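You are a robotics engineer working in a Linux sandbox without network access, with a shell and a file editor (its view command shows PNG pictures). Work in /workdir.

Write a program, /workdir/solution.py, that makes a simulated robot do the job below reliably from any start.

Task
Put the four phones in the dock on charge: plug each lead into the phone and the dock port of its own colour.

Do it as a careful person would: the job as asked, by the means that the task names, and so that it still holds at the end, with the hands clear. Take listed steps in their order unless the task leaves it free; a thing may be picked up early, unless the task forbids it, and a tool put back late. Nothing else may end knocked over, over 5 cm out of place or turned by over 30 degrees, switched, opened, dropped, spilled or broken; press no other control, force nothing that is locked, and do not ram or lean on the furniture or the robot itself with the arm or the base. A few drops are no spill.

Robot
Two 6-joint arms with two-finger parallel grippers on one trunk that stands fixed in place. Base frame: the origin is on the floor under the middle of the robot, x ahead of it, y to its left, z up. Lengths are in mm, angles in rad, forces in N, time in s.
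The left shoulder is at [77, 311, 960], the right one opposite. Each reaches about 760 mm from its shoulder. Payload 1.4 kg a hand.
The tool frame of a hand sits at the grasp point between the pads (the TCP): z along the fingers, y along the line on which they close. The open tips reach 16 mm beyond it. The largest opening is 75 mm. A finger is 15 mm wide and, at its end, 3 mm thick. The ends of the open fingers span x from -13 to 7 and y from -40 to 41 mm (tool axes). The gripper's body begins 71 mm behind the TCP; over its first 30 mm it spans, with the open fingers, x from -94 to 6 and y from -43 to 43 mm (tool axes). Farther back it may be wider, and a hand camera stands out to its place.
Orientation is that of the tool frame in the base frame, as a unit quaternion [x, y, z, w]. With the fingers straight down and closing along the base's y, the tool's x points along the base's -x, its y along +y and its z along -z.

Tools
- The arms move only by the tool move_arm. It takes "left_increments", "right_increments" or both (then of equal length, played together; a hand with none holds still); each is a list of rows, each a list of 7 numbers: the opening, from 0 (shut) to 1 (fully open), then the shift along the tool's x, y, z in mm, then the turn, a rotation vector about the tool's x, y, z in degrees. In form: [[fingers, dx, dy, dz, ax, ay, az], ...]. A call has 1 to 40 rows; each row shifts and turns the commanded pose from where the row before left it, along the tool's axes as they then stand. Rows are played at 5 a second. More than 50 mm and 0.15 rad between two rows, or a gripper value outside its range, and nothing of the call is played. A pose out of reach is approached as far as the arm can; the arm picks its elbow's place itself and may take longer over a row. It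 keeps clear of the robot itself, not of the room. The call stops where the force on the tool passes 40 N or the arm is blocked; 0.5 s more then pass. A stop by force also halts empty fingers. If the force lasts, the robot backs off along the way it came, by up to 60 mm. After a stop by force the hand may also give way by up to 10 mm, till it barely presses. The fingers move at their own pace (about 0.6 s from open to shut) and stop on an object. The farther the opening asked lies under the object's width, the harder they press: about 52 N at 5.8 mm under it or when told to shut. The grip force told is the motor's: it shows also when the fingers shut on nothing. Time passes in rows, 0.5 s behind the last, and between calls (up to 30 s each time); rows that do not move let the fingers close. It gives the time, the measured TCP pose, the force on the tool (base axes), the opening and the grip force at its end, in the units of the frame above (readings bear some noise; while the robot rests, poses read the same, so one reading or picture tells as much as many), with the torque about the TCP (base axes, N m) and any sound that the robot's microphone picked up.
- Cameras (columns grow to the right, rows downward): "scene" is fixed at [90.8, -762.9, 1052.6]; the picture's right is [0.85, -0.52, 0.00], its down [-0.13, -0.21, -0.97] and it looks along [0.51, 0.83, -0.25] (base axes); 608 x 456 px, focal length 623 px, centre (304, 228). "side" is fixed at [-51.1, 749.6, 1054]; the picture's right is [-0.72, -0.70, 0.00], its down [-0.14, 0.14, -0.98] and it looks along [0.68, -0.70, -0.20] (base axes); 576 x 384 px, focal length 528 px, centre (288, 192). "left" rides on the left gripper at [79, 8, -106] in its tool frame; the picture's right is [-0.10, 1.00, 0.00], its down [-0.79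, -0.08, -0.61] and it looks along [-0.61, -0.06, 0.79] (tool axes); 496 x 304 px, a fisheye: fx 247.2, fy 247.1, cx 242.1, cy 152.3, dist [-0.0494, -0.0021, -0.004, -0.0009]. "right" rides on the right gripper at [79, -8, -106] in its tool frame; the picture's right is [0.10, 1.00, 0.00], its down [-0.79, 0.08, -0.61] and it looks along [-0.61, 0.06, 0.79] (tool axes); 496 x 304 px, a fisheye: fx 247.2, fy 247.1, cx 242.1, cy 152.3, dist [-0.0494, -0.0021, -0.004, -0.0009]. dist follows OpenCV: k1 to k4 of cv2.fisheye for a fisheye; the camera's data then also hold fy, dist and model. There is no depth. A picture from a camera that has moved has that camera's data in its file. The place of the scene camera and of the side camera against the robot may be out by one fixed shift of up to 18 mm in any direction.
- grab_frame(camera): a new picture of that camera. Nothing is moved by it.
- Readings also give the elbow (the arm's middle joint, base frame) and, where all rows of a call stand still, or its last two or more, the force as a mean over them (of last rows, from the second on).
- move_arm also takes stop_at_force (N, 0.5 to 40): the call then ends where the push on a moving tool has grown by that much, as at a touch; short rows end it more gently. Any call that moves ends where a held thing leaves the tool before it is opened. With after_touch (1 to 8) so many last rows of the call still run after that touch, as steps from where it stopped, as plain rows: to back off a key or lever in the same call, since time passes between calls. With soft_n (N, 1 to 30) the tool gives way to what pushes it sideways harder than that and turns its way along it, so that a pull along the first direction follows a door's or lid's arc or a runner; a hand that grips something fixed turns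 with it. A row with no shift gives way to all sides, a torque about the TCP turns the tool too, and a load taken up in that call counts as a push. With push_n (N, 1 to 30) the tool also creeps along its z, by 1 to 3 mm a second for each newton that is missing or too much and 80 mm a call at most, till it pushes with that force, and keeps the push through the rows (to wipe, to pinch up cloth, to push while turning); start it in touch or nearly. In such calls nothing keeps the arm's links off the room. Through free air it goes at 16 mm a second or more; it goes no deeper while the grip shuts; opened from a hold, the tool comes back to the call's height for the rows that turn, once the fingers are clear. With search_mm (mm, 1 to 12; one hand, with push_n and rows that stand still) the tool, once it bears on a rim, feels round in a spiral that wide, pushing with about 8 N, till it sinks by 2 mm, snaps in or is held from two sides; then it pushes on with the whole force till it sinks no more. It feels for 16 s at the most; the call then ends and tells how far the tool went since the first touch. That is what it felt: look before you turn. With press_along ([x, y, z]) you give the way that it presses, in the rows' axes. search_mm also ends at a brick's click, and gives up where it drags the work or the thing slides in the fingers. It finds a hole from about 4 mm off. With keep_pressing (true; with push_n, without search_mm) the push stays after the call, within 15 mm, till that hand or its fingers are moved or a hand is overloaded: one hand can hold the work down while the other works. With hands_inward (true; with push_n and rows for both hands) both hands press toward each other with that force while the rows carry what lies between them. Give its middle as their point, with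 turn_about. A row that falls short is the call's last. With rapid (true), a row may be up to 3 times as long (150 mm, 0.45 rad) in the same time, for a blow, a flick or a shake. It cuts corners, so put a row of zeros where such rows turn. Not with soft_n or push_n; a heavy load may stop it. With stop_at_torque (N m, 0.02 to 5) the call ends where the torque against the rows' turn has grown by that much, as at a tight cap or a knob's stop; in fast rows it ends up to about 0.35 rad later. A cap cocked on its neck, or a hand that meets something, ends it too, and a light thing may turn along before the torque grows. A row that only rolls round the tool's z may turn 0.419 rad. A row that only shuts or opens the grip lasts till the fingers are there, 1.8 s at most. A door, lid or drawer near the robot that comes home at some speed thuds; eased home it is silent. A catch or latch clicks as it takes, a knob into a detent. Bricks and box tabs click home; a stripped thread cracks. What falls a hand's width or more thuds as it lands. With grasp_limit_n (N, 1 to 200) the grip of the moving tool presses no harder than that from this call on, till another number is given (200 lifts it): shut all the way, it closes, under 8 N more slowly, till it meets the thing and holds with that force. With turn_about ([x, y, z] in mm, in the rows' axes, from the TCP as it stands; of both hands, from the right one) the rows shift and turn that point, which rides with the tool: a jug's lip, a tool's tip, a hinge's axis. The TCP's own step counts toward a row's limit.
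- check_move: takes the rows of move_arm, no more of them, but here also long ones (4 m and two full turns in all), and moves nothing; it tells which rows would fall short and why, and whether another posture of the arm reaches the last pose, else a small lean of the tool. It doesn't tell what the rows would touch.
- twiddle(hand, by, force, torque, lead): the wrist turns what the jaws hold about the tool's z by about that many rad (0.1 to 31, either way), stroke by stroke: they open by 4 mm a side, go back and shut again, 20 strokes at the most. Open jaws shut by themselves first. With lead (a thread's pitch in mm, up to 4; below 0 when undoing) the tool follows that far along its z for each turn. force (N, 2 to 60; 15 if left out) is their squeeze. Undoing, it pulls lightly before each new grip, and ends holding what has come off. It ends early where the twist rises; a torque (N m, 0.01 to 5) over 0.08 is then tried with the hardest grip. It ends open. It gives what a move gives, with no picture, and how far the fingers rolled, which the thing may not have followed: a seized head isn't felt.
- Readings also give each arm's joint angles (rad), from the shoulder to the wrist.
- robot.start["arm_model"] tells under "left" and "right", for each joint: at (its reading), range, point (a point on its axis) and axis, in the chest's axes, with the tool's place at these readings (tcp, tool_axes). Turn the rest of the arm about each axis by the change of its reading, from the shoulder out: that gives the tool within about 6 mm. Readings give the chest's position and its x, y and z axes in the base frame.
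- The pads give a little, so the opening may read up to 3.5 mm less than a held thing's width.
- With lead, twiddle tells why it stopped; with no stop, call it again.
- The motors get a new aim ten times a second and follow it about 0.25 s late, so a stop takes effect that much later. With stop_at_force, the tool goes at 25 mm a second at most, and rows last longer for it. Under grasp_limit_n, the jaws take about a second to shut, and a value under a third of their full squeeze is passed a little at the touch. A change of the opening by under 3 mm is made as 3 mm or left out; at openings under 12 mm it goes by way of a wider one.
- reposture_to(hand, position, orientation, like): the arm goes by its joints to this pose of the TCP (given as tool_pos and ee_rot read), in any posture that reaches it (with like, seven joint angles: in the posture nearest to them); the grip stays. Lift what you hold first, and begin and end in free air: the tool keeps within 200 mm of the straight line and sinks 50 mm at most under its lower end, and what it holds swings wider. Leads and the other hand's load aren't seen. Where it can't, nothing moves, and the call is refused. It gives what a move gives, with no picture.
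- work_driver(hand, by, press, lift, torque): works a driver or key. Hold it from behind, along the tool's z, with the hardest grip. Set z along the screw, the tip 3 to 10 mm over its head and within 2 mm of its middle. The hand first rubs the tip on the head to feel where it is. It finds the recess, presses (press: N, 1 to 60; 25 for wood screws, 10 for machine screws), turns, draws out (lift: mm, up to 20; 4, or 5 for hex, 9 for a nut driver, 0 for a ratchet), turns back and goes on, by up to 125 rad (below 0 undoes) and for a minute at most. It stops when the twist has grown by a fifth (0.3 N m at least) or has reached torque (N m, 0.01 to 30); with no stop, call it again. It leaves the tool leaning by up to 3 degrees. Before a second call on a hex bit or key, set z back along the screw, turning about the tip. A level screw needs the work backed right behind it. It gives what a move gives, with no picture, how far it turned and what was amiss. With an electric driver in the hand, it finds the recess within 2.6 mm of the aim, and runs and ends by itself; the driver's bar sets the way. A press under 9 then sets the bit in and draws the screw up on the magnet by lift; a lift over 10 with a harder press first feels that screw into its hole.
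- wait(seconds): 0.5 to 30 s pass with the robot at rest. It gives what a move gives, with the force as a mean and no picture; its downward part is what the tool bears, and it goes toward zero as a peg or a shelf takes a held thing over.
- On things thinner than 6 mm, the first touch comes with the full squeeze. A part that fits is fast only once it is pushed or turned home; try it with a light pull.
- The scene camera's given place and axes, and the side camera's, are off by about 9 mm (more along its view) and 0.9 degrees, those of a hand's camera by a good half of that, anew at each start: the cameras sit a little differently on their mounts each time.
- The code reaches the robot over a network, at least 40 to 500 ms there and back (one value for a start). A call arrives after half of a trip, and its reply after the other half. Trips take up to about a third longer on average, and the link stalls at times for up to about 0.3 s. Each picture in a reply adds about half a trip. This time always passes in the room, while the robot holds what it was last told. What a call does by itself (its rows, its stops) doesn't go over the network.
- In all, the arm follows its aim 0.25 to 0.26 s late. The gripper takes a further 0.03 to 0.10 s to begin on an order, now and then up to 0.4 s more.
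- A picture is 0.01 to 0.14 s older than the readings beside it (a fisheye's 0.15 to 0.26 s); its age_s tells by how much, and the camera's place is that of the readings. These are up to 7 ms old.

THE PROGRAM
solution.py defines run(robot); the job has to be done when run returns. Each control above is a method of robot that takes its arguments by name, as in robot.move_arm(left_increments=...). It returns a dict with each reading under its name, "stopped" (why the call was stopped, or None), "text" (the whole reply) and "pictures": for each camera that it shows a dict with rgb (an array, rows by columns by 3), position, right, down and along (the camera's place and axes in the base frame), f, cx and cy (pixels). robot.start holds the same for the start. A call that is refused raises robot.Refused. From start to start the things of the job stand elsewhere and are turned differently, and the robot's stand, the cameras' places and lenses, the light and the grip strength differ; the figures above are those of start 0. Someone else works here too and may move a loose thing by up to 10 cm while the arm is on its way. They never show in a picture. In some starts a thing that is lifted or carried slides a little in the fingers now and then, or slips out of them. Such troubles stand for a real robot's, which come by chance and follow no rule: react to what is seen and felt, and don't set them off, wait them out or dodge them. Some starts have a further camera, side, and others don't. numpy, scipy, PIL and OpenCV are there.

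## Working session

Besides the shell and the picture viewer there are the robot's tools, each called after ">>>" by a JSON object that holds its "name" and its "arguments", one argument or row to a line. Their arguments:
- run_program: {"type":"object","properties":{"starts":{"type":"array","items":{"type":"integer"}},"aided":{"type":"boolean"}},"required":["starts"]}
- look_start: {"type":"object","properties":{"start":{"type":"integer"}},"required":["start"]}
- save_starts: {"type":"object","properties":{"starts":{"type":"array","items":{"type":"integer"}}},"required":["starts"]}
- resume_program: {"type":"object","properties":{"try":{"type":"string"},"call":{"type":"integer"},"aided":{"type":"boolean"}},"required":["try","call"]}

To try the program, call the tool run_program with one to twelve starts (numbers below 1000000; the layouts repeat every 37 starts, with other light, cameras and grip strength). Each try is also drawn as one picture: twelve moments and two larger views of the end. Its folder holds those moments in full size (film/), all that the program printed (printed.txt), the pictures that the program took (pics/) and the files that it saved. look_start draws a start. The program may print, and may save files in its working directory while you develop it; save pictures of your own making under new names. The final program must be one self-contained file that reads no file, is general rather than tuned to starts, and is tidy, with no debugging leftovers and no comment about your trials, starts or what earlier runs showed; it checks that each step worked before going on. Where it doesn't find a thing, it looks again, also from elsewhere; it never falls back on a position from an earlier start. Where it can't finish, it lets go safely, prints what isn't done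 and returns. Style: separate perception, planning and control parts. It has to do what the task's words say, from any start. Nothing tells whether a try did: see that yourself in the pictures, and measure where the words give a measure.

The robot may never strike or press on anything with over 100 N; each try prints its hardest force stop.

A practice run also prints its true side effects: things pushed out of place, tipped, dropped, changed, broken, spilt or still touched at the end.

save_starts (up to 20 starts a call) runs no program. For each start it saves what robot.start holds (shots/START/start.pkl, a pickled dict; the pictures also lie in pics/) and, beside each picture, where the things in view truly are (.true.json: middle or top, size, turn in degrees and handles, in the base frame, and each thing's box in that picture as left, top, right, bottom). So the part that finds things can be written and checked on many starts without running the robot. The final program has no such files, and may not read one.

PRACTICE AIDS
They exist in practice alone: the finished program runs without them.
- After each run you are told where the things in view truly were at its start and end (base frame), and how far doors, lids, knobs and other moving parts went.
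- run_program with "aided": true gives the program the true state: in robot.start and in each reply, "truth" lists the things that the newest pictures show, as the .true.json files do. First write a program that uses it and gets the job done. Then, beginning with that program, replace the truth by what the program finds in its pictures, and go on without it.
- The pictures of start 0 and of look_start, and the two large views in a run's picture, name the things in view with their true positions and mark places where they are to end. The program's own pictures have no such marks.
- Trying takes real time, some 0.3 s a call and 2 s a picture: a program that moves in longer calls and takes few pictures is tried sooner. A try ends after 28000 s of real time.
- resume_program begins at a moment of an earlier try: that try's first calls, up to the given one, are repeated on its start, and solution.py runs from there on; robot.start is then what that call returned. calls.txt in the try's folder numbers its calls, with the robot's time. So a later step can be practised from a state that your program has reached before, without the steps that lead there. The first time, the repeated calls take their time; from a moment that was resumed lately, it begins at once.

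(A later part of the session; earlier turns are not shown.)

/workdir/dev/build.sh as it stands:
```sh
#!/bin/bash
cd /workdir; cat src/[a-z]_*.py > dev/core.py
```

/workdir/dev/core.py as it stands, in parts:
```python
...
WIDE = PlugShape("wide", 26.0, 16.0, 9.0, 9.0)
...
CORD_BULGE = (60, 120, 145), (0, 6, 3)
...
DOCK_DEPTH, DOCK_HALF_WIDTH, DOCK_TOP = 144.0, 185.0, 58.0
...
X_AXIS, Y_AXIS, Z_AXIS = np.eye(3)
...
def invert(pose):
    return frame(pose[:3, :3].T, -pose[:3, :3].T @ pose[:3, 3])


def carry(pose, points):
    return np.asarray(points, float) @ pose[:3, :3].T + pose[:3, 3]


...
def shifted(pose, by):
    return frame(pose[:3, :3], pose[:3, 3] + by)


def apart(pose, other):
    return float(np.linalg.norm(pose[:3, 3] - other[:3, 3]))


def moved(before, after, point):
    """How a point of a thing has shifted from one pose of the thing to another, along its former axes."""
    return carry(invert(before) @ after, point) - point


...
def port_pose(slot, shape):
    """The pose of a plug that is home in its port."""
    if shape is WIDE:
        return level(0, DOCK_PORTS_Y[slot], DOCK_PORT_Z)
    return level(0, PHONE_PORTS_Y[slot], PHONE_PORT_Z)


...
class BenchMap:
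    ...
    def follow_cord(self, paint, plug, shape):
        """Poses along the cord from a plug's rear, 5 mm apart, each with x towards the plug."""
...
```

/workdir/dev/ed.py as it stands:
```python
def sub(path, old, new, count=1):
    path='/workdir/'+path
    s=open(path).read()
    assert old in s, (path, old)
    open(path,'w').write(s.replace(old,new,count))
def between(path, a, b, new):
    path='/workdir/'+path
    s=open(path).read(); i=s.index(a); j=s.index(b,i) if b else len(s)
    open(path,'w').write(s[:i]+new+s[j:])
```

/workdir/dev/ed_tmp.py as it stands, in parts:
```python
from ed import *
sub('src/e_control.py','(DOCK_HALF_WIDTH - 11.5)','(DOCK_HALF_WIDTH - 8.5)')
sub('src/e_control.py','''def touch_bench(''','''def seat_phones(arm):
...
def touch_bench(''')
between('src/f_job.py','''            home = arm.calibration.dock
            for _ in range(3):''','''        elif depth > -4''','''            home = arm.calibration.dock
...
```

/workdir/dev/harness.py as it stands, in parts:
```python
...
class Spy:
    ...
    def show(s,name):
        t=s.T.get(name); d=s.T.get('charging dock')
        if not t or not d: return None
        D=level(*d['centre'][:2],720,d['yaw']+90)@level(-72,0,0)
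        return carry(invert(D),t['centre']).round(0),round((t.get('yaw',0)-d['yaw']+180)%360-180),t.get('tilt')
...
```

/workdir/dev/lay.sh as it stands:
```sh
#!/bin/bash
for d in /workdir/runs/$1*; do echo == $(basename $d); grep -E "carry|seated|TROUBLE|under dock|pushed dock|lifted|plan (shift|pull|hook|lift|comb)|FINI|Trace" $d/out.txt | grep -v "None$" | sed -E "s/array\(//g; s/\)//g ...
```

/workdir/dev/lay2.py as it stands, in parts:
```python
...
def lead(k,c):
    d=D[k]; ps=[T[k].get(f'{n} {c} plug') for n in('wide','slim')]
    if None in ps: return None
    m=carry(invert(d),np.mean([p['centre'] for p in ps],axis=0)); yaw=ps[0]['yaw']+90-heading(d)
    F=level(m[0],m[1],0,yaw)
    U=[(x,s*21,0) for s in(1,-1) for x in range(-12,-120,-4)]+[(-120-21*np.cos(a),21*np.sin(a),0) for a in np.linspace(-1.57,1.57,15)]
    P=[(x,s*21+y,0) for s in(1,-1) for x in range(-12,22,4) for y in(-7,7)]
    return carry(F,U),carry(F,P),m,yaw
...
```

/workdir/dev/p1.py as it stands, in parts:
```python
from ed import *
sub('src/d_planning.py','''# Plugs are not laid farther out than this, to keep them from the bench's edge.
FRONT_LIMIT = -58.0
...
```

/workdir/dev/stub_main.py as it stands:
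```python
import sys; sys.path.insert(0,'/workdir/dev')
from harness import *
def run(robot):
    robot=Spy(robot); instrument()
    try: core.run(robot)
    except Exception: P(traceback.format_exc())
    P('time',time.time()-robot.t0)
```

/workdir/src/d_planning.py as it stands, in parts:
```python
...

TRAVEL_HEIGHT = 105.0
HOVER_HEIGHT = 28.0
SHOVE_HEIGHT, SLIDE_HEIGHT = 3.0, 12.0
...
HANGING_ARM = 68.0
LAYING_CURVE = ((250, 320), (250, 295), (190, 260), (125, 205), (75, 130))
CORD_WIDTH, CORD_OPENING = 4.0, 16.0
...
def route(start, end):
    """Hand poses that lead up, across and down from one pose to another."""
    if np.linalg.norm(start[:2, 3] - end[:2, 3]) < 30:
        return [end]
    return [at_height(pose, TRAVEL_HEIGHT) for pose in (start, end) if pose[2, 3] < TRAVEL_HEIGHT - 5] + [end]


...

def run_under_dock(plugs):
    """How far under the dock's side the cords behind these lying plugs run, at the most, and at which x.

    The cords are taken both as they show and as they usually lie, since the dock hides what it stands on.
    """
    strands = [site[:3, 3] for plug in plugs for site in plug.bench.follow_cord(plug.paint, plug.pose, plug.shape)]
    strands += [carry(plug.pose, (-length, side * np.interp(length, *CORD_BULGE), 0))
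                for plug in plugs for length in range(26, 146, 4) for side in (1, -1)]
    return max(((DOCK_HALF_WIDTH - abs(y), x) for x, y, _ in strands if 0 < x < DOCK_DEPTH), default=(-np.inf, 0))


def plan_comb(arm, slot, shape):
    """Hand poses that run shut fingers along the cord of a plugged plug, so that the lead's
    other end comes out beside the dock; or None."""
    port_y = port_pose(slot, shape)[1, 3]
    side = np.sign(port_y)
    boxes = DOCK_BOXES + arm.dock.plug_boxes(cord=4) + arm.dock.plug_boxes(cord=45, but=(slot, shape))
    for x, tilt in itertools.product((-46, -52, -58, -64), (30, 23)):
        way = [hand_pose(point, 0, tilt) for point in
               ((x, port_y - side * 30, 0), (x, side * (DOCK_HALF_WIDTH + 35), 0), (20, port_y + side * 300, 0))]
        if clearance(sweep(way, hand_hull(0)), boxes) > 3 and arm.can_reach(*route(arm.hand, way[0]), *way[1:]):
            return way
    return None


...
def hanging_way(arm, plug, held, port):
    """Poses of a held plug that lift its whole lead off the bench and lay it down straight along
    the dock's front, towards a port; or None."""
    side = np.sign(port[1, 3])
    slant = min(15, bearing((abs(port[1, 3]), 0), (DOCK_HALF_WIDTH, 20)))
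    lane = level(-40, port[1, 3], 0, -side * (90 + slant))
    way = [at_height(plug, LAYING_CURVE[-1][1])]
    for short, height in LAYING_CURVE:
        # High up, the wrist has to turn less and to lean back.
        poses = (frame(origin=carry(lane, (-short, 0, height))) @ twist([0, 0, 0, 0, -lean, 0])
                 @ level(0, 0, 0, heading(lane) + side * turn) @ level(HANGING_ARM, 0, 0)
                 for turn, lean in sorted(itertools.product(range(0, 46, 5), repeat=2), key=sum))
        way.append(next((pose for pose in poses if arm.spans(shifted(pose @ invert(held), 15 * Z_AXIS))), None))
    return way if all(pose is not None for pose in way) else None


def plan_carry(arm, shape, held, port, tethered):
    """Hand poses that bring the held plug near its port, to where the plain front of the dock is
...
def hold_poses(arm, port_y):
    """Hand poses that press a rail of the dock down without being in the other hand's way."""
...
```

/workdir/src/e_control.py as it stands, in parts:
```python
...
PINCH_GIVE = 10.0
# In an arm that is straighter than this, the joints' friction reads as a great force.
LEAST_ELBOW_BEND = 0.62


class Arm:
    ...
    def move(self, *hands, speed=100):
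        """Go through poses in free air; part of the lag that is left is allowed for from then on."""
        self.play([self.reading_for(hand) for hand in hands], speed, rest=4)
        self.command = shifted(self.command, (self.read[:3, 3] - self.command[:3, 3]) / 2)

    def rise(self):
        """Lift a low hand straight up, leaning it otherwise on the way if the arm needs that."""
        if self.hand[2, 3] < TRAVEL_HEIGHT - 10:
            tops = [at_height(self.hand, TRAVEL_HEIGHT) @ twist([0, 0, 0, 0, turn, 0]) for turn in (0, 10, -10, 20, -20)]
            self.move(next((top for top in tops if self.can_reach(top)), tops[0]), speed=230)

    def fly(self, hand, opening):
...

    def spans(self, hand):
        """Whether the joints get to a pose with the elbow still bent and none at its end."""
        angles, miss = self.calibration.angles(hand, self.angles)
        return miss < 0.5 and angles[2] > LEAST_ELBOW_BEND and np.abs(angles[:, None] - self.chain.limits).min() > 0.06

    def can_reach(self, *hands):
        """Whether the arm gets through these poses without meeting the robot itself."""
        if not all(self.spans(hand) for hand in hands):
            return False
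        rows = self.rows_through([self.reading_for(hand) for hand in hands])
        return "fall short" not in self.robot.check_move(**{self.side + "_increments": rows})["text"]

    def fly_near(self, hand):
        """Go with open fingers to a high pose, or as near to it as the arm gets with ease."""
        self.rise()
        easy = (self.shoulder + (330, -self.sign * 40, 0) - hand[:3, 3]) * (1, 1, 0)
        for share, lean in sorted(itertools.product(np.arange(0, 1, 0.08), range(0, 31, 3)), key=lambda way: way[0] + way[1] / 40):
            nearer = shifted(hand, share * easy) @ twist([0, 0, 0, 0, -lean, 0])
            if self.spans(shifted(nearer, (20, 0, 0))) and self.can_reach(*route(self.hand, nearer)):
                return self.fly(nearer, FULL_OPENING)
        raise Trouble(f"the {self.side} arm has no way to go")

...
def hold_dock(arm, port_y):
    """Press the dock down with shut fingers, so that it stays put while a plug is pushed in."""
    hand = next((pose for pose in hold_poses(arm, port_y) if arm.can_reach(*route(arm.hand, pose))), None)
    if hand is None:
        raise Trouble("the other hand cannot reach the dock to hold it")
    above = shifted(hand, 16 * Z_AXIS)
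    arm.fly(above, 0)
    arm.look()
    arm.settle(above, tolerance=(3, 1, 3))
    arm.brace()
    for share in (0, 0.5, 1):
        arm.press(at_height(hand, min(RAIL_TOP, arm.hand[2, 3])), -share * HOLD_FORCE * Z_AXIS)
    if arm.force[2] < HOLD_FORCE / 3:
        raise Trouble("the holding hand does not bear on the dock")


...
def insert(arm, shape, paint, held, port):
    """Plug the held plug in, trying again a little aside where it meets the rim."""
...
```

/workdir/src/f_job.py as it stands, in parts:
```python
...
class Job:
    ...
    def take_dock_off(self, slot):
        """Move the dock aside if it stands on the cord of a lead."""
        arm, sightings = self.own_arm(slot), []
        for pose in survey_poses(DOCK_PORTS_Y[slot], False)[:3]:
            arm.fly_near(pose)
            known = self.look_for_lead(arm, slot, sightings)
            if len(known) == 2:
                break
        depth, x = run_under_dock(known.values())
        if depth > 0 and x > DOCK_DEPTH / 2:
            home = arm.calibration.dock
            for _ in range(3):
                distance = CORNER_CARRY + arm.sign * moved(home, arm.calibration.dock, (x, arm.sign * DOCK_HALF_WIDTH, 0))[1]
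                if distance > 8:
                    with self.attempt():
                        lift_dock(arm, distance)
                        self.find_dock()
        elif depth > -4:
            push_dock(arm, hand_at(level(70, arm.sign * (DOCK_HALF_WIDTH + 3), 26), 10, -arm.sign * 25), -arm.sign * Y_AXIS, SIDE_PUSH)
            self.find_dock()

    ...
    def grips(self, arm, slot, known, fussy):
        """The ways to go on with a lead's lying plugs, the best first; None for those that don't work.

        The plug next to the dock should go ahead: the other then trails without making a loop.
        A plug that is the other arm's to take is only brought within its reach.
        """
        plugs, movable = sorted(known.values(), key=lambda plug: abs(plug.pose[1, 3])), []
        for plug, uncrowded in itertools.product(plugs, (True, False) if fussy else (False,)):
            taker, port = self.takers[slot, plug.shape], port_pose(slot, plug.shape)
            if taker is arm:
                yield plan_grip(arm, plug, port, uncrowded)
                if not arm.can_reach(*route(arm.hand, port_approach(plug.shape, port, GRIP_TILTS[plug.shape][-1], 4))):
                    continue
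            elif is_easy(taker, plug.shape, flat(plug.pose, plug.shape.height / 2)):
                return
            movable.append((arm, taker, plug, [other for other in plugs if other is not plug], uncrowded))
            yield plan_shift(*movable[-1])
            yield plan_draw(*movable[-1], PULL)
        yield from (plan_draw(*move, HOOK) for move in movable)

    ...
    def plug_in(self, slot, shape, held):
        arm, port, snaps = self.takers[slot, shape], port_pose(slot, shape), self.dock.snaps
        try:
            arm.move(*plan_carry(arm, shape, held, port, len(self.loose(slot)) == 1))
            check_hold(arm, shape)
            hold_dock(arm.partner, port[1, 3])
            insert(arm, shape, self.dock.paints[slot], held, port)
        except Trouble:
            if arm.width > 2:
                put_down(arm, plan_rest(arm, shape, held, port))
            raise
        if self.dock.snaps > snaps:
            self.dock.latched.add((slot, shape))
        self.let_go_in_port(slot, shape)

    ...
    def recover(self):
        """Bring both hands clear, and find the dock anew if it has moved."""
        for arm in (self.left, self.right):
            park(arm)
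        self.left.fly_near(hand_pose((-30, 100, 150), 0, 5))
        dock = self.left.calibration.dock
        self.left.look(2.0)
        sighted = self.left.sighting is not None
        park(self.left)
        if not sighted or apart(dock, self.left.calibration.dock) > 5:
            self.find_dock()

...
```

```bash
cd /workdir; cp -r src bak/src_072; cat > /tmp/e.py <<'X'
import sys; sys.path.insert(0,'/workdir/dev')
from ed import *
# elbow limits
sub('src/e_control.py','''# In an arm that is straighter than this, the joints' friction reads as a great force.
LEAST_ELBOW_BEND = 0.62
''','')
sub('src/d_planning.py','''TRAVEL_HEIGHT = 105.0
''','''# The joints' friction reads as a great force in an arm that is nearly straight; it stretches so far only at need.
EASY_ELBOW_BEND, LEAST_ELBOW_BEND = 0.62, 0.3
TRAVEL_HEIGHT = 105.0
''')
sub('src/e_control.py','''            self.move(next((top for top in tops if self.can_reach(top)), tops[0]), speed=230)
''','''            self.move(next(self.within_reach(tops), tops[0]), speed=230)
''')
sub('src/e_control.py','''    def spans(self, hand):
''','''    def spans(self, hand, bend=LEAST_ELBOW_BEND):
''')
sub('src/e_control.py','angles[2] > LEAST_ELBOW_BEND and','angles[2] > bend and')
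sub('src/e_control.py','''    def can_reach(self, *hands):
''','''    def can_reach(self, *hands, bend=LEAST_ELBOW_BEND):
''')
sub('src/e_control.py','if not all(self.spans(hand) for hand in hands):','if not all(self.spans(hand, bend) for hand in hands):')
sub('src/e_control.py','''    def fly_near(self, hand):
''','''    def within_reach(self, hands):
        """Those of these poses that the arm can fly to, first the ones that it gets to with ease."""
        return (hand for bend in (EASY_ELBOW_BEND, LEAST_ELBOW_BEND) for hand in hands if self.can_reach(*route(self.hand, hand), bend=bend))

    def fly_near(self, hand):
''')
sub('src/e_control.py','if self.spans(shifted(nearer, (20, 0, 0))) and','if self.spans(shifted(nearer, 20 * X_AXIS), EASY_ELBOW_BEND) and')
sub('src/e_control.py','hand = next((pose for pose in hold_poses(arm, port_y) if arm.can_reach(*route(arm.hand, pose))), None)','hand = next(arm.within_reach(hold_poses(arm, port_y)), None)')
sub('src/d_planning.py','if arm.spans(shifted(pose @ invert(held), 15 * Z_AXIS))), None))','if arm.spans(shifted(pose @ invert(held), 15 * Z_AXIS), EASY_ELBOW_BEND)), None))')
# run under the dock
between('src/d_planning.py','def run_under_dock','def plan_comb','''def run_under_dock(plugs):
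    """How far under the dock's side the cords behind these lying plugs run, at the most, and at which x.

    The dock hides what it stands on, so the cords are first taken to lie as they usually do, and only then as they show.
    """
    usual = [carry(plug.pose, (-length, side * np.interp(length, *CORD_BULGE), 0))
             for plug in plugs for length in range(26, 146, 4) for side in (1, -1)]
    shown = [site[:3, 3] for plug in plugs for site in plug.bench.follow_cord(plug.paint, plug.pose, plug.shape)]
    depths = [max(((DOCK_HALF_WIDTH - abs(y), x) for x, y, _ in strands if 0 < x < DOCK_DEPTH), default=(-np.inf, 0))
              for strands in (usual, shown)]
    return depths[0] if depths[0][0] > -CORD_WIDTH else max(depths)


''')
sub('src/f_job.py','elif depth > -4:','elif depth > -CORD_WIDTH:')
# recover: a turned dock has moved, too
sub('src/f_job.py','''        if not sighted or apart(dock, self.left.calibration.dock) > 5:
''','''        corners = np.outer((1, -1), DOCK_HALF_WIDTH * Y_AXIS)
        if not sighted or np.linalg.norm(moved(dock, self.left.calibration.dock, corners), axis=1).max() > 7:
''')
# shorter lay, slim plug first
sub('src/d_planning.py','LAYING_CURVE = ((250, 320), (250, 295), (190, 260), (125, 205), (75, 130))','LAYING_CURVE = ((200, 320), (200, 295), (155, 258), (105, 200), (65, 130))')
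sub('src/f_job.py','''        The plug next to the dock should go ahead: the other then trails without making a loop.
''','''        The plug with the inner port goes first: the other then comes to lie short of the next lead.
''')
sub('src/f_job.py','sorted(known.values(), key=lambda plug: abs(plug.pose[1, 3])), []','sorted(known.values(), key=lambda plug: abs(port_pose(slot, plug.shape)[1, 3])), []')
sub('src/f_job.py','''        try:
            arm.move(*plan_carry(''','''        try:
            arm.move(shifted(arm.hand, SLIDE_HEIGHT * Z_AXIS), speed=40)
            arm.move(*plan_carry(''')
X
python3 /tmp/e.py && bash dev/build.sh && cp dev/stub_main.py solution.py; bash dev/lay.sh 070_start13[0-3] | cut -c1-150
```

```text
== 070_start130
48 under dock [-inf 0]
56 under dock [-38.6 127.6]
84 carry 8 [[22,239,130], 126 seated slim purple -0.1 wide: ([-31, 219, 4], 51, 90, slim: ([-13, 42, 51], 0, 90}
141 carry 3 [[-24,230,72], wide purple 0.2
210 carry 8 [[121,327,130], 268 seated slim yellow -1.3 wide: ([-10, 293, 4], 44, 90, slim: ([-14, 126, 52], -2, 88}
284 carry 6 [[-2,302,72], wide yellow -0.5
349 carry 8 [[150,-216,130], 391 seated wide green 0.1 wide: ([-14, -81, 22], 0, 89, slim: ([5, -314, 7], -61, 87}
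 398 plan pull slim fussy [-12 -280 0 -55 -18 0] 16.0 [-12 -230 0 -55 -18 0]
432 carry 6 [[22,-269,72], slim green -0.4
533 carry 8 [[72,-338,130], 585 seated wide orange -0.5 wide: ([-14, -164, 22], 0, 90, slim: ([-24, -352, 4], -48, 90}
601 carry 3 [[-16,-361,72], slim orange -0.2
FINISHED 8 calls 669 clock 914.0
== 070_start131
48 under dock [-79.8 51.5]
62 under dock [-inf 0]
103 carry 8 [[164,267,130], 143 seated slim purple 0.2 wide: ([-22, 253, 5], 53, 88, slim: ([-13, 41, 51], 0, 91}
176 TROUBLE in advance the left arm was held up
204 carry 3 [[-48,171,72], wide purple 0.2
295 carry 8 [[15,-215,130], 338 seated wide green -0.2 wide: ([-13, -83, 22], 0, 90, slim: ([-32, -271, 4], -51, 90}
352 carry 3 [[-25,-281,72], slim green -0.0
 399 plan pull wide fussy [201 -211 0 7 -40 -0] 16.0 [77 -246 0 7 -40 -0]
431 carry 8 [[141,-224,130], 487 seated wide orange -0.1 wide: ([-13, -165, 22], 0, 89, slim: ([-11, -349, 4], -45, 90}
503 carry 6 [[-4,-360,72], slim orange -0.1
FINISHED 6 calls 681 clock 945.8
== 070_start132
48 under dock [-24 0.7]
59 under dock [4.2 113.8]
59 TROUBLE in lift_dock the docks corner is out of reach
66 TROUBLE in lift_dock the docks corner is out of reach
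71 TROUBLE in lift_dock the docks corner is out of reach
167 carry 8 [[98,236,130], 205 seated slim purple -0.0 wide: ([-29, 223, 4], 52, 90, slim: ([-13, 42, 51], 0, 90}
220 carry 3 [[-21,233,72], wide purple 0.3
286 carry 8 [[-50,299,130], 326 seated slim yellow -0.5 wide: ([-19, 293, 4], 47, 90, slim: ([-13, 123, 51], 0, 90}
351 carry 3 [[-10,302,72], wide yellow -0.3
581 TROUBLE in insert the plug would not go in
630 carry 8 [[-32,-143,130], 670 seated wide green -0.0 wide: ([-14, -81, 22], 0, 89, slim: ([6, -296, 4], 85, 90}
725 carry 6 [[7,-308,72], slim green -0.2
780 carry 8 [[103,-348,130], 826 seated wide orange -0.9 wide: ([-14, -163, 23], 0, 88, slim: ([-21, -349, 4], -48, 90}
842 carry 3 [[-13,-361,72], slim orange -0.7
FINISHED 8 calls 911 clock 1250.4
== 070_start133
48 under dock [35.4 25.3]
48 TROUBLE in push_dock there is no room to push the dock
61 under dock [-14.4 2.6]
 78 plan shift slim fussy [137 235 4 35 -29 -19] 22.0 [97 245 4 35 -29 -19]
 104 plan pull slim fussy [83 242 0 34 -18 0] 16.0 [-56 207 0 34 -18 0]
153 carry 8 [[-33,225,130], 218 seated slim purple -0.5 wide: ([-24, 211, 4], 58, 90, slim: ([-14, 41, 51], 0, 90}
232 carry 3 [[-17,223,72], wide purple 0.5
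292 carry 8 [[115,351,130], 351 seated slim yellow -0.1 wide: ([-17, 295, 4], 45, 90, slim: ([-14, 125, 51], -1, 90}
369 carry 3 [[-7,304,72], wide yellow -0.3
 436 plan shift wide fussy [85 -218 2 -16 -6 9] 25.0 [85 -243 2 -16 -6 9]
482 carry 8 [[97,-248,130], 529 seated wide green 0.0 wide: ([-14, -83, 22], 0, 90, slim: ([-26, -275, 4], -49, 90}
545 carry 3 [[-16,-285,72], slim green -0.3
612 carry 8 [[152,-334,130], 656 seated wide orange 0.3 wide: ([-13, -164, 22], 0, 89, slim: ([-18, -353, 4], -45, 90}
682 carry 3 [[-12,-362,72], slim orange -0.6
FINISHED 8 calls 756 clock 1090.5
```

```bash
cd /workdir; cat > /tmp/e.py <<'X'
import sys; sys.path.insert(0,'/workdir/dev')
from ed import *
sub('src/f_job.py','''        The plug with the inner port goes first: the other then comes to lie short of the next lead.
''','''        The slim plug goes first: its port is the inner one, so the wide plug then comes to lie short of the next lead.
''')
sub('src/f_job.py','key=lambda plug: abs(port_pose(slot, plug.shape)[1, 3])), []','key=lambda plug: plug.shape is WIDE), []')
X
python3 /tmp/e.py && bash dev/build.sh; python3 -c "import sys; sys.path.insert(0,'dev'); import core"; df -h /workdir | tail -1; du -sh runs
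```

```text
/dev/vda        252G   18G   64G  22% /
16G	runs
```

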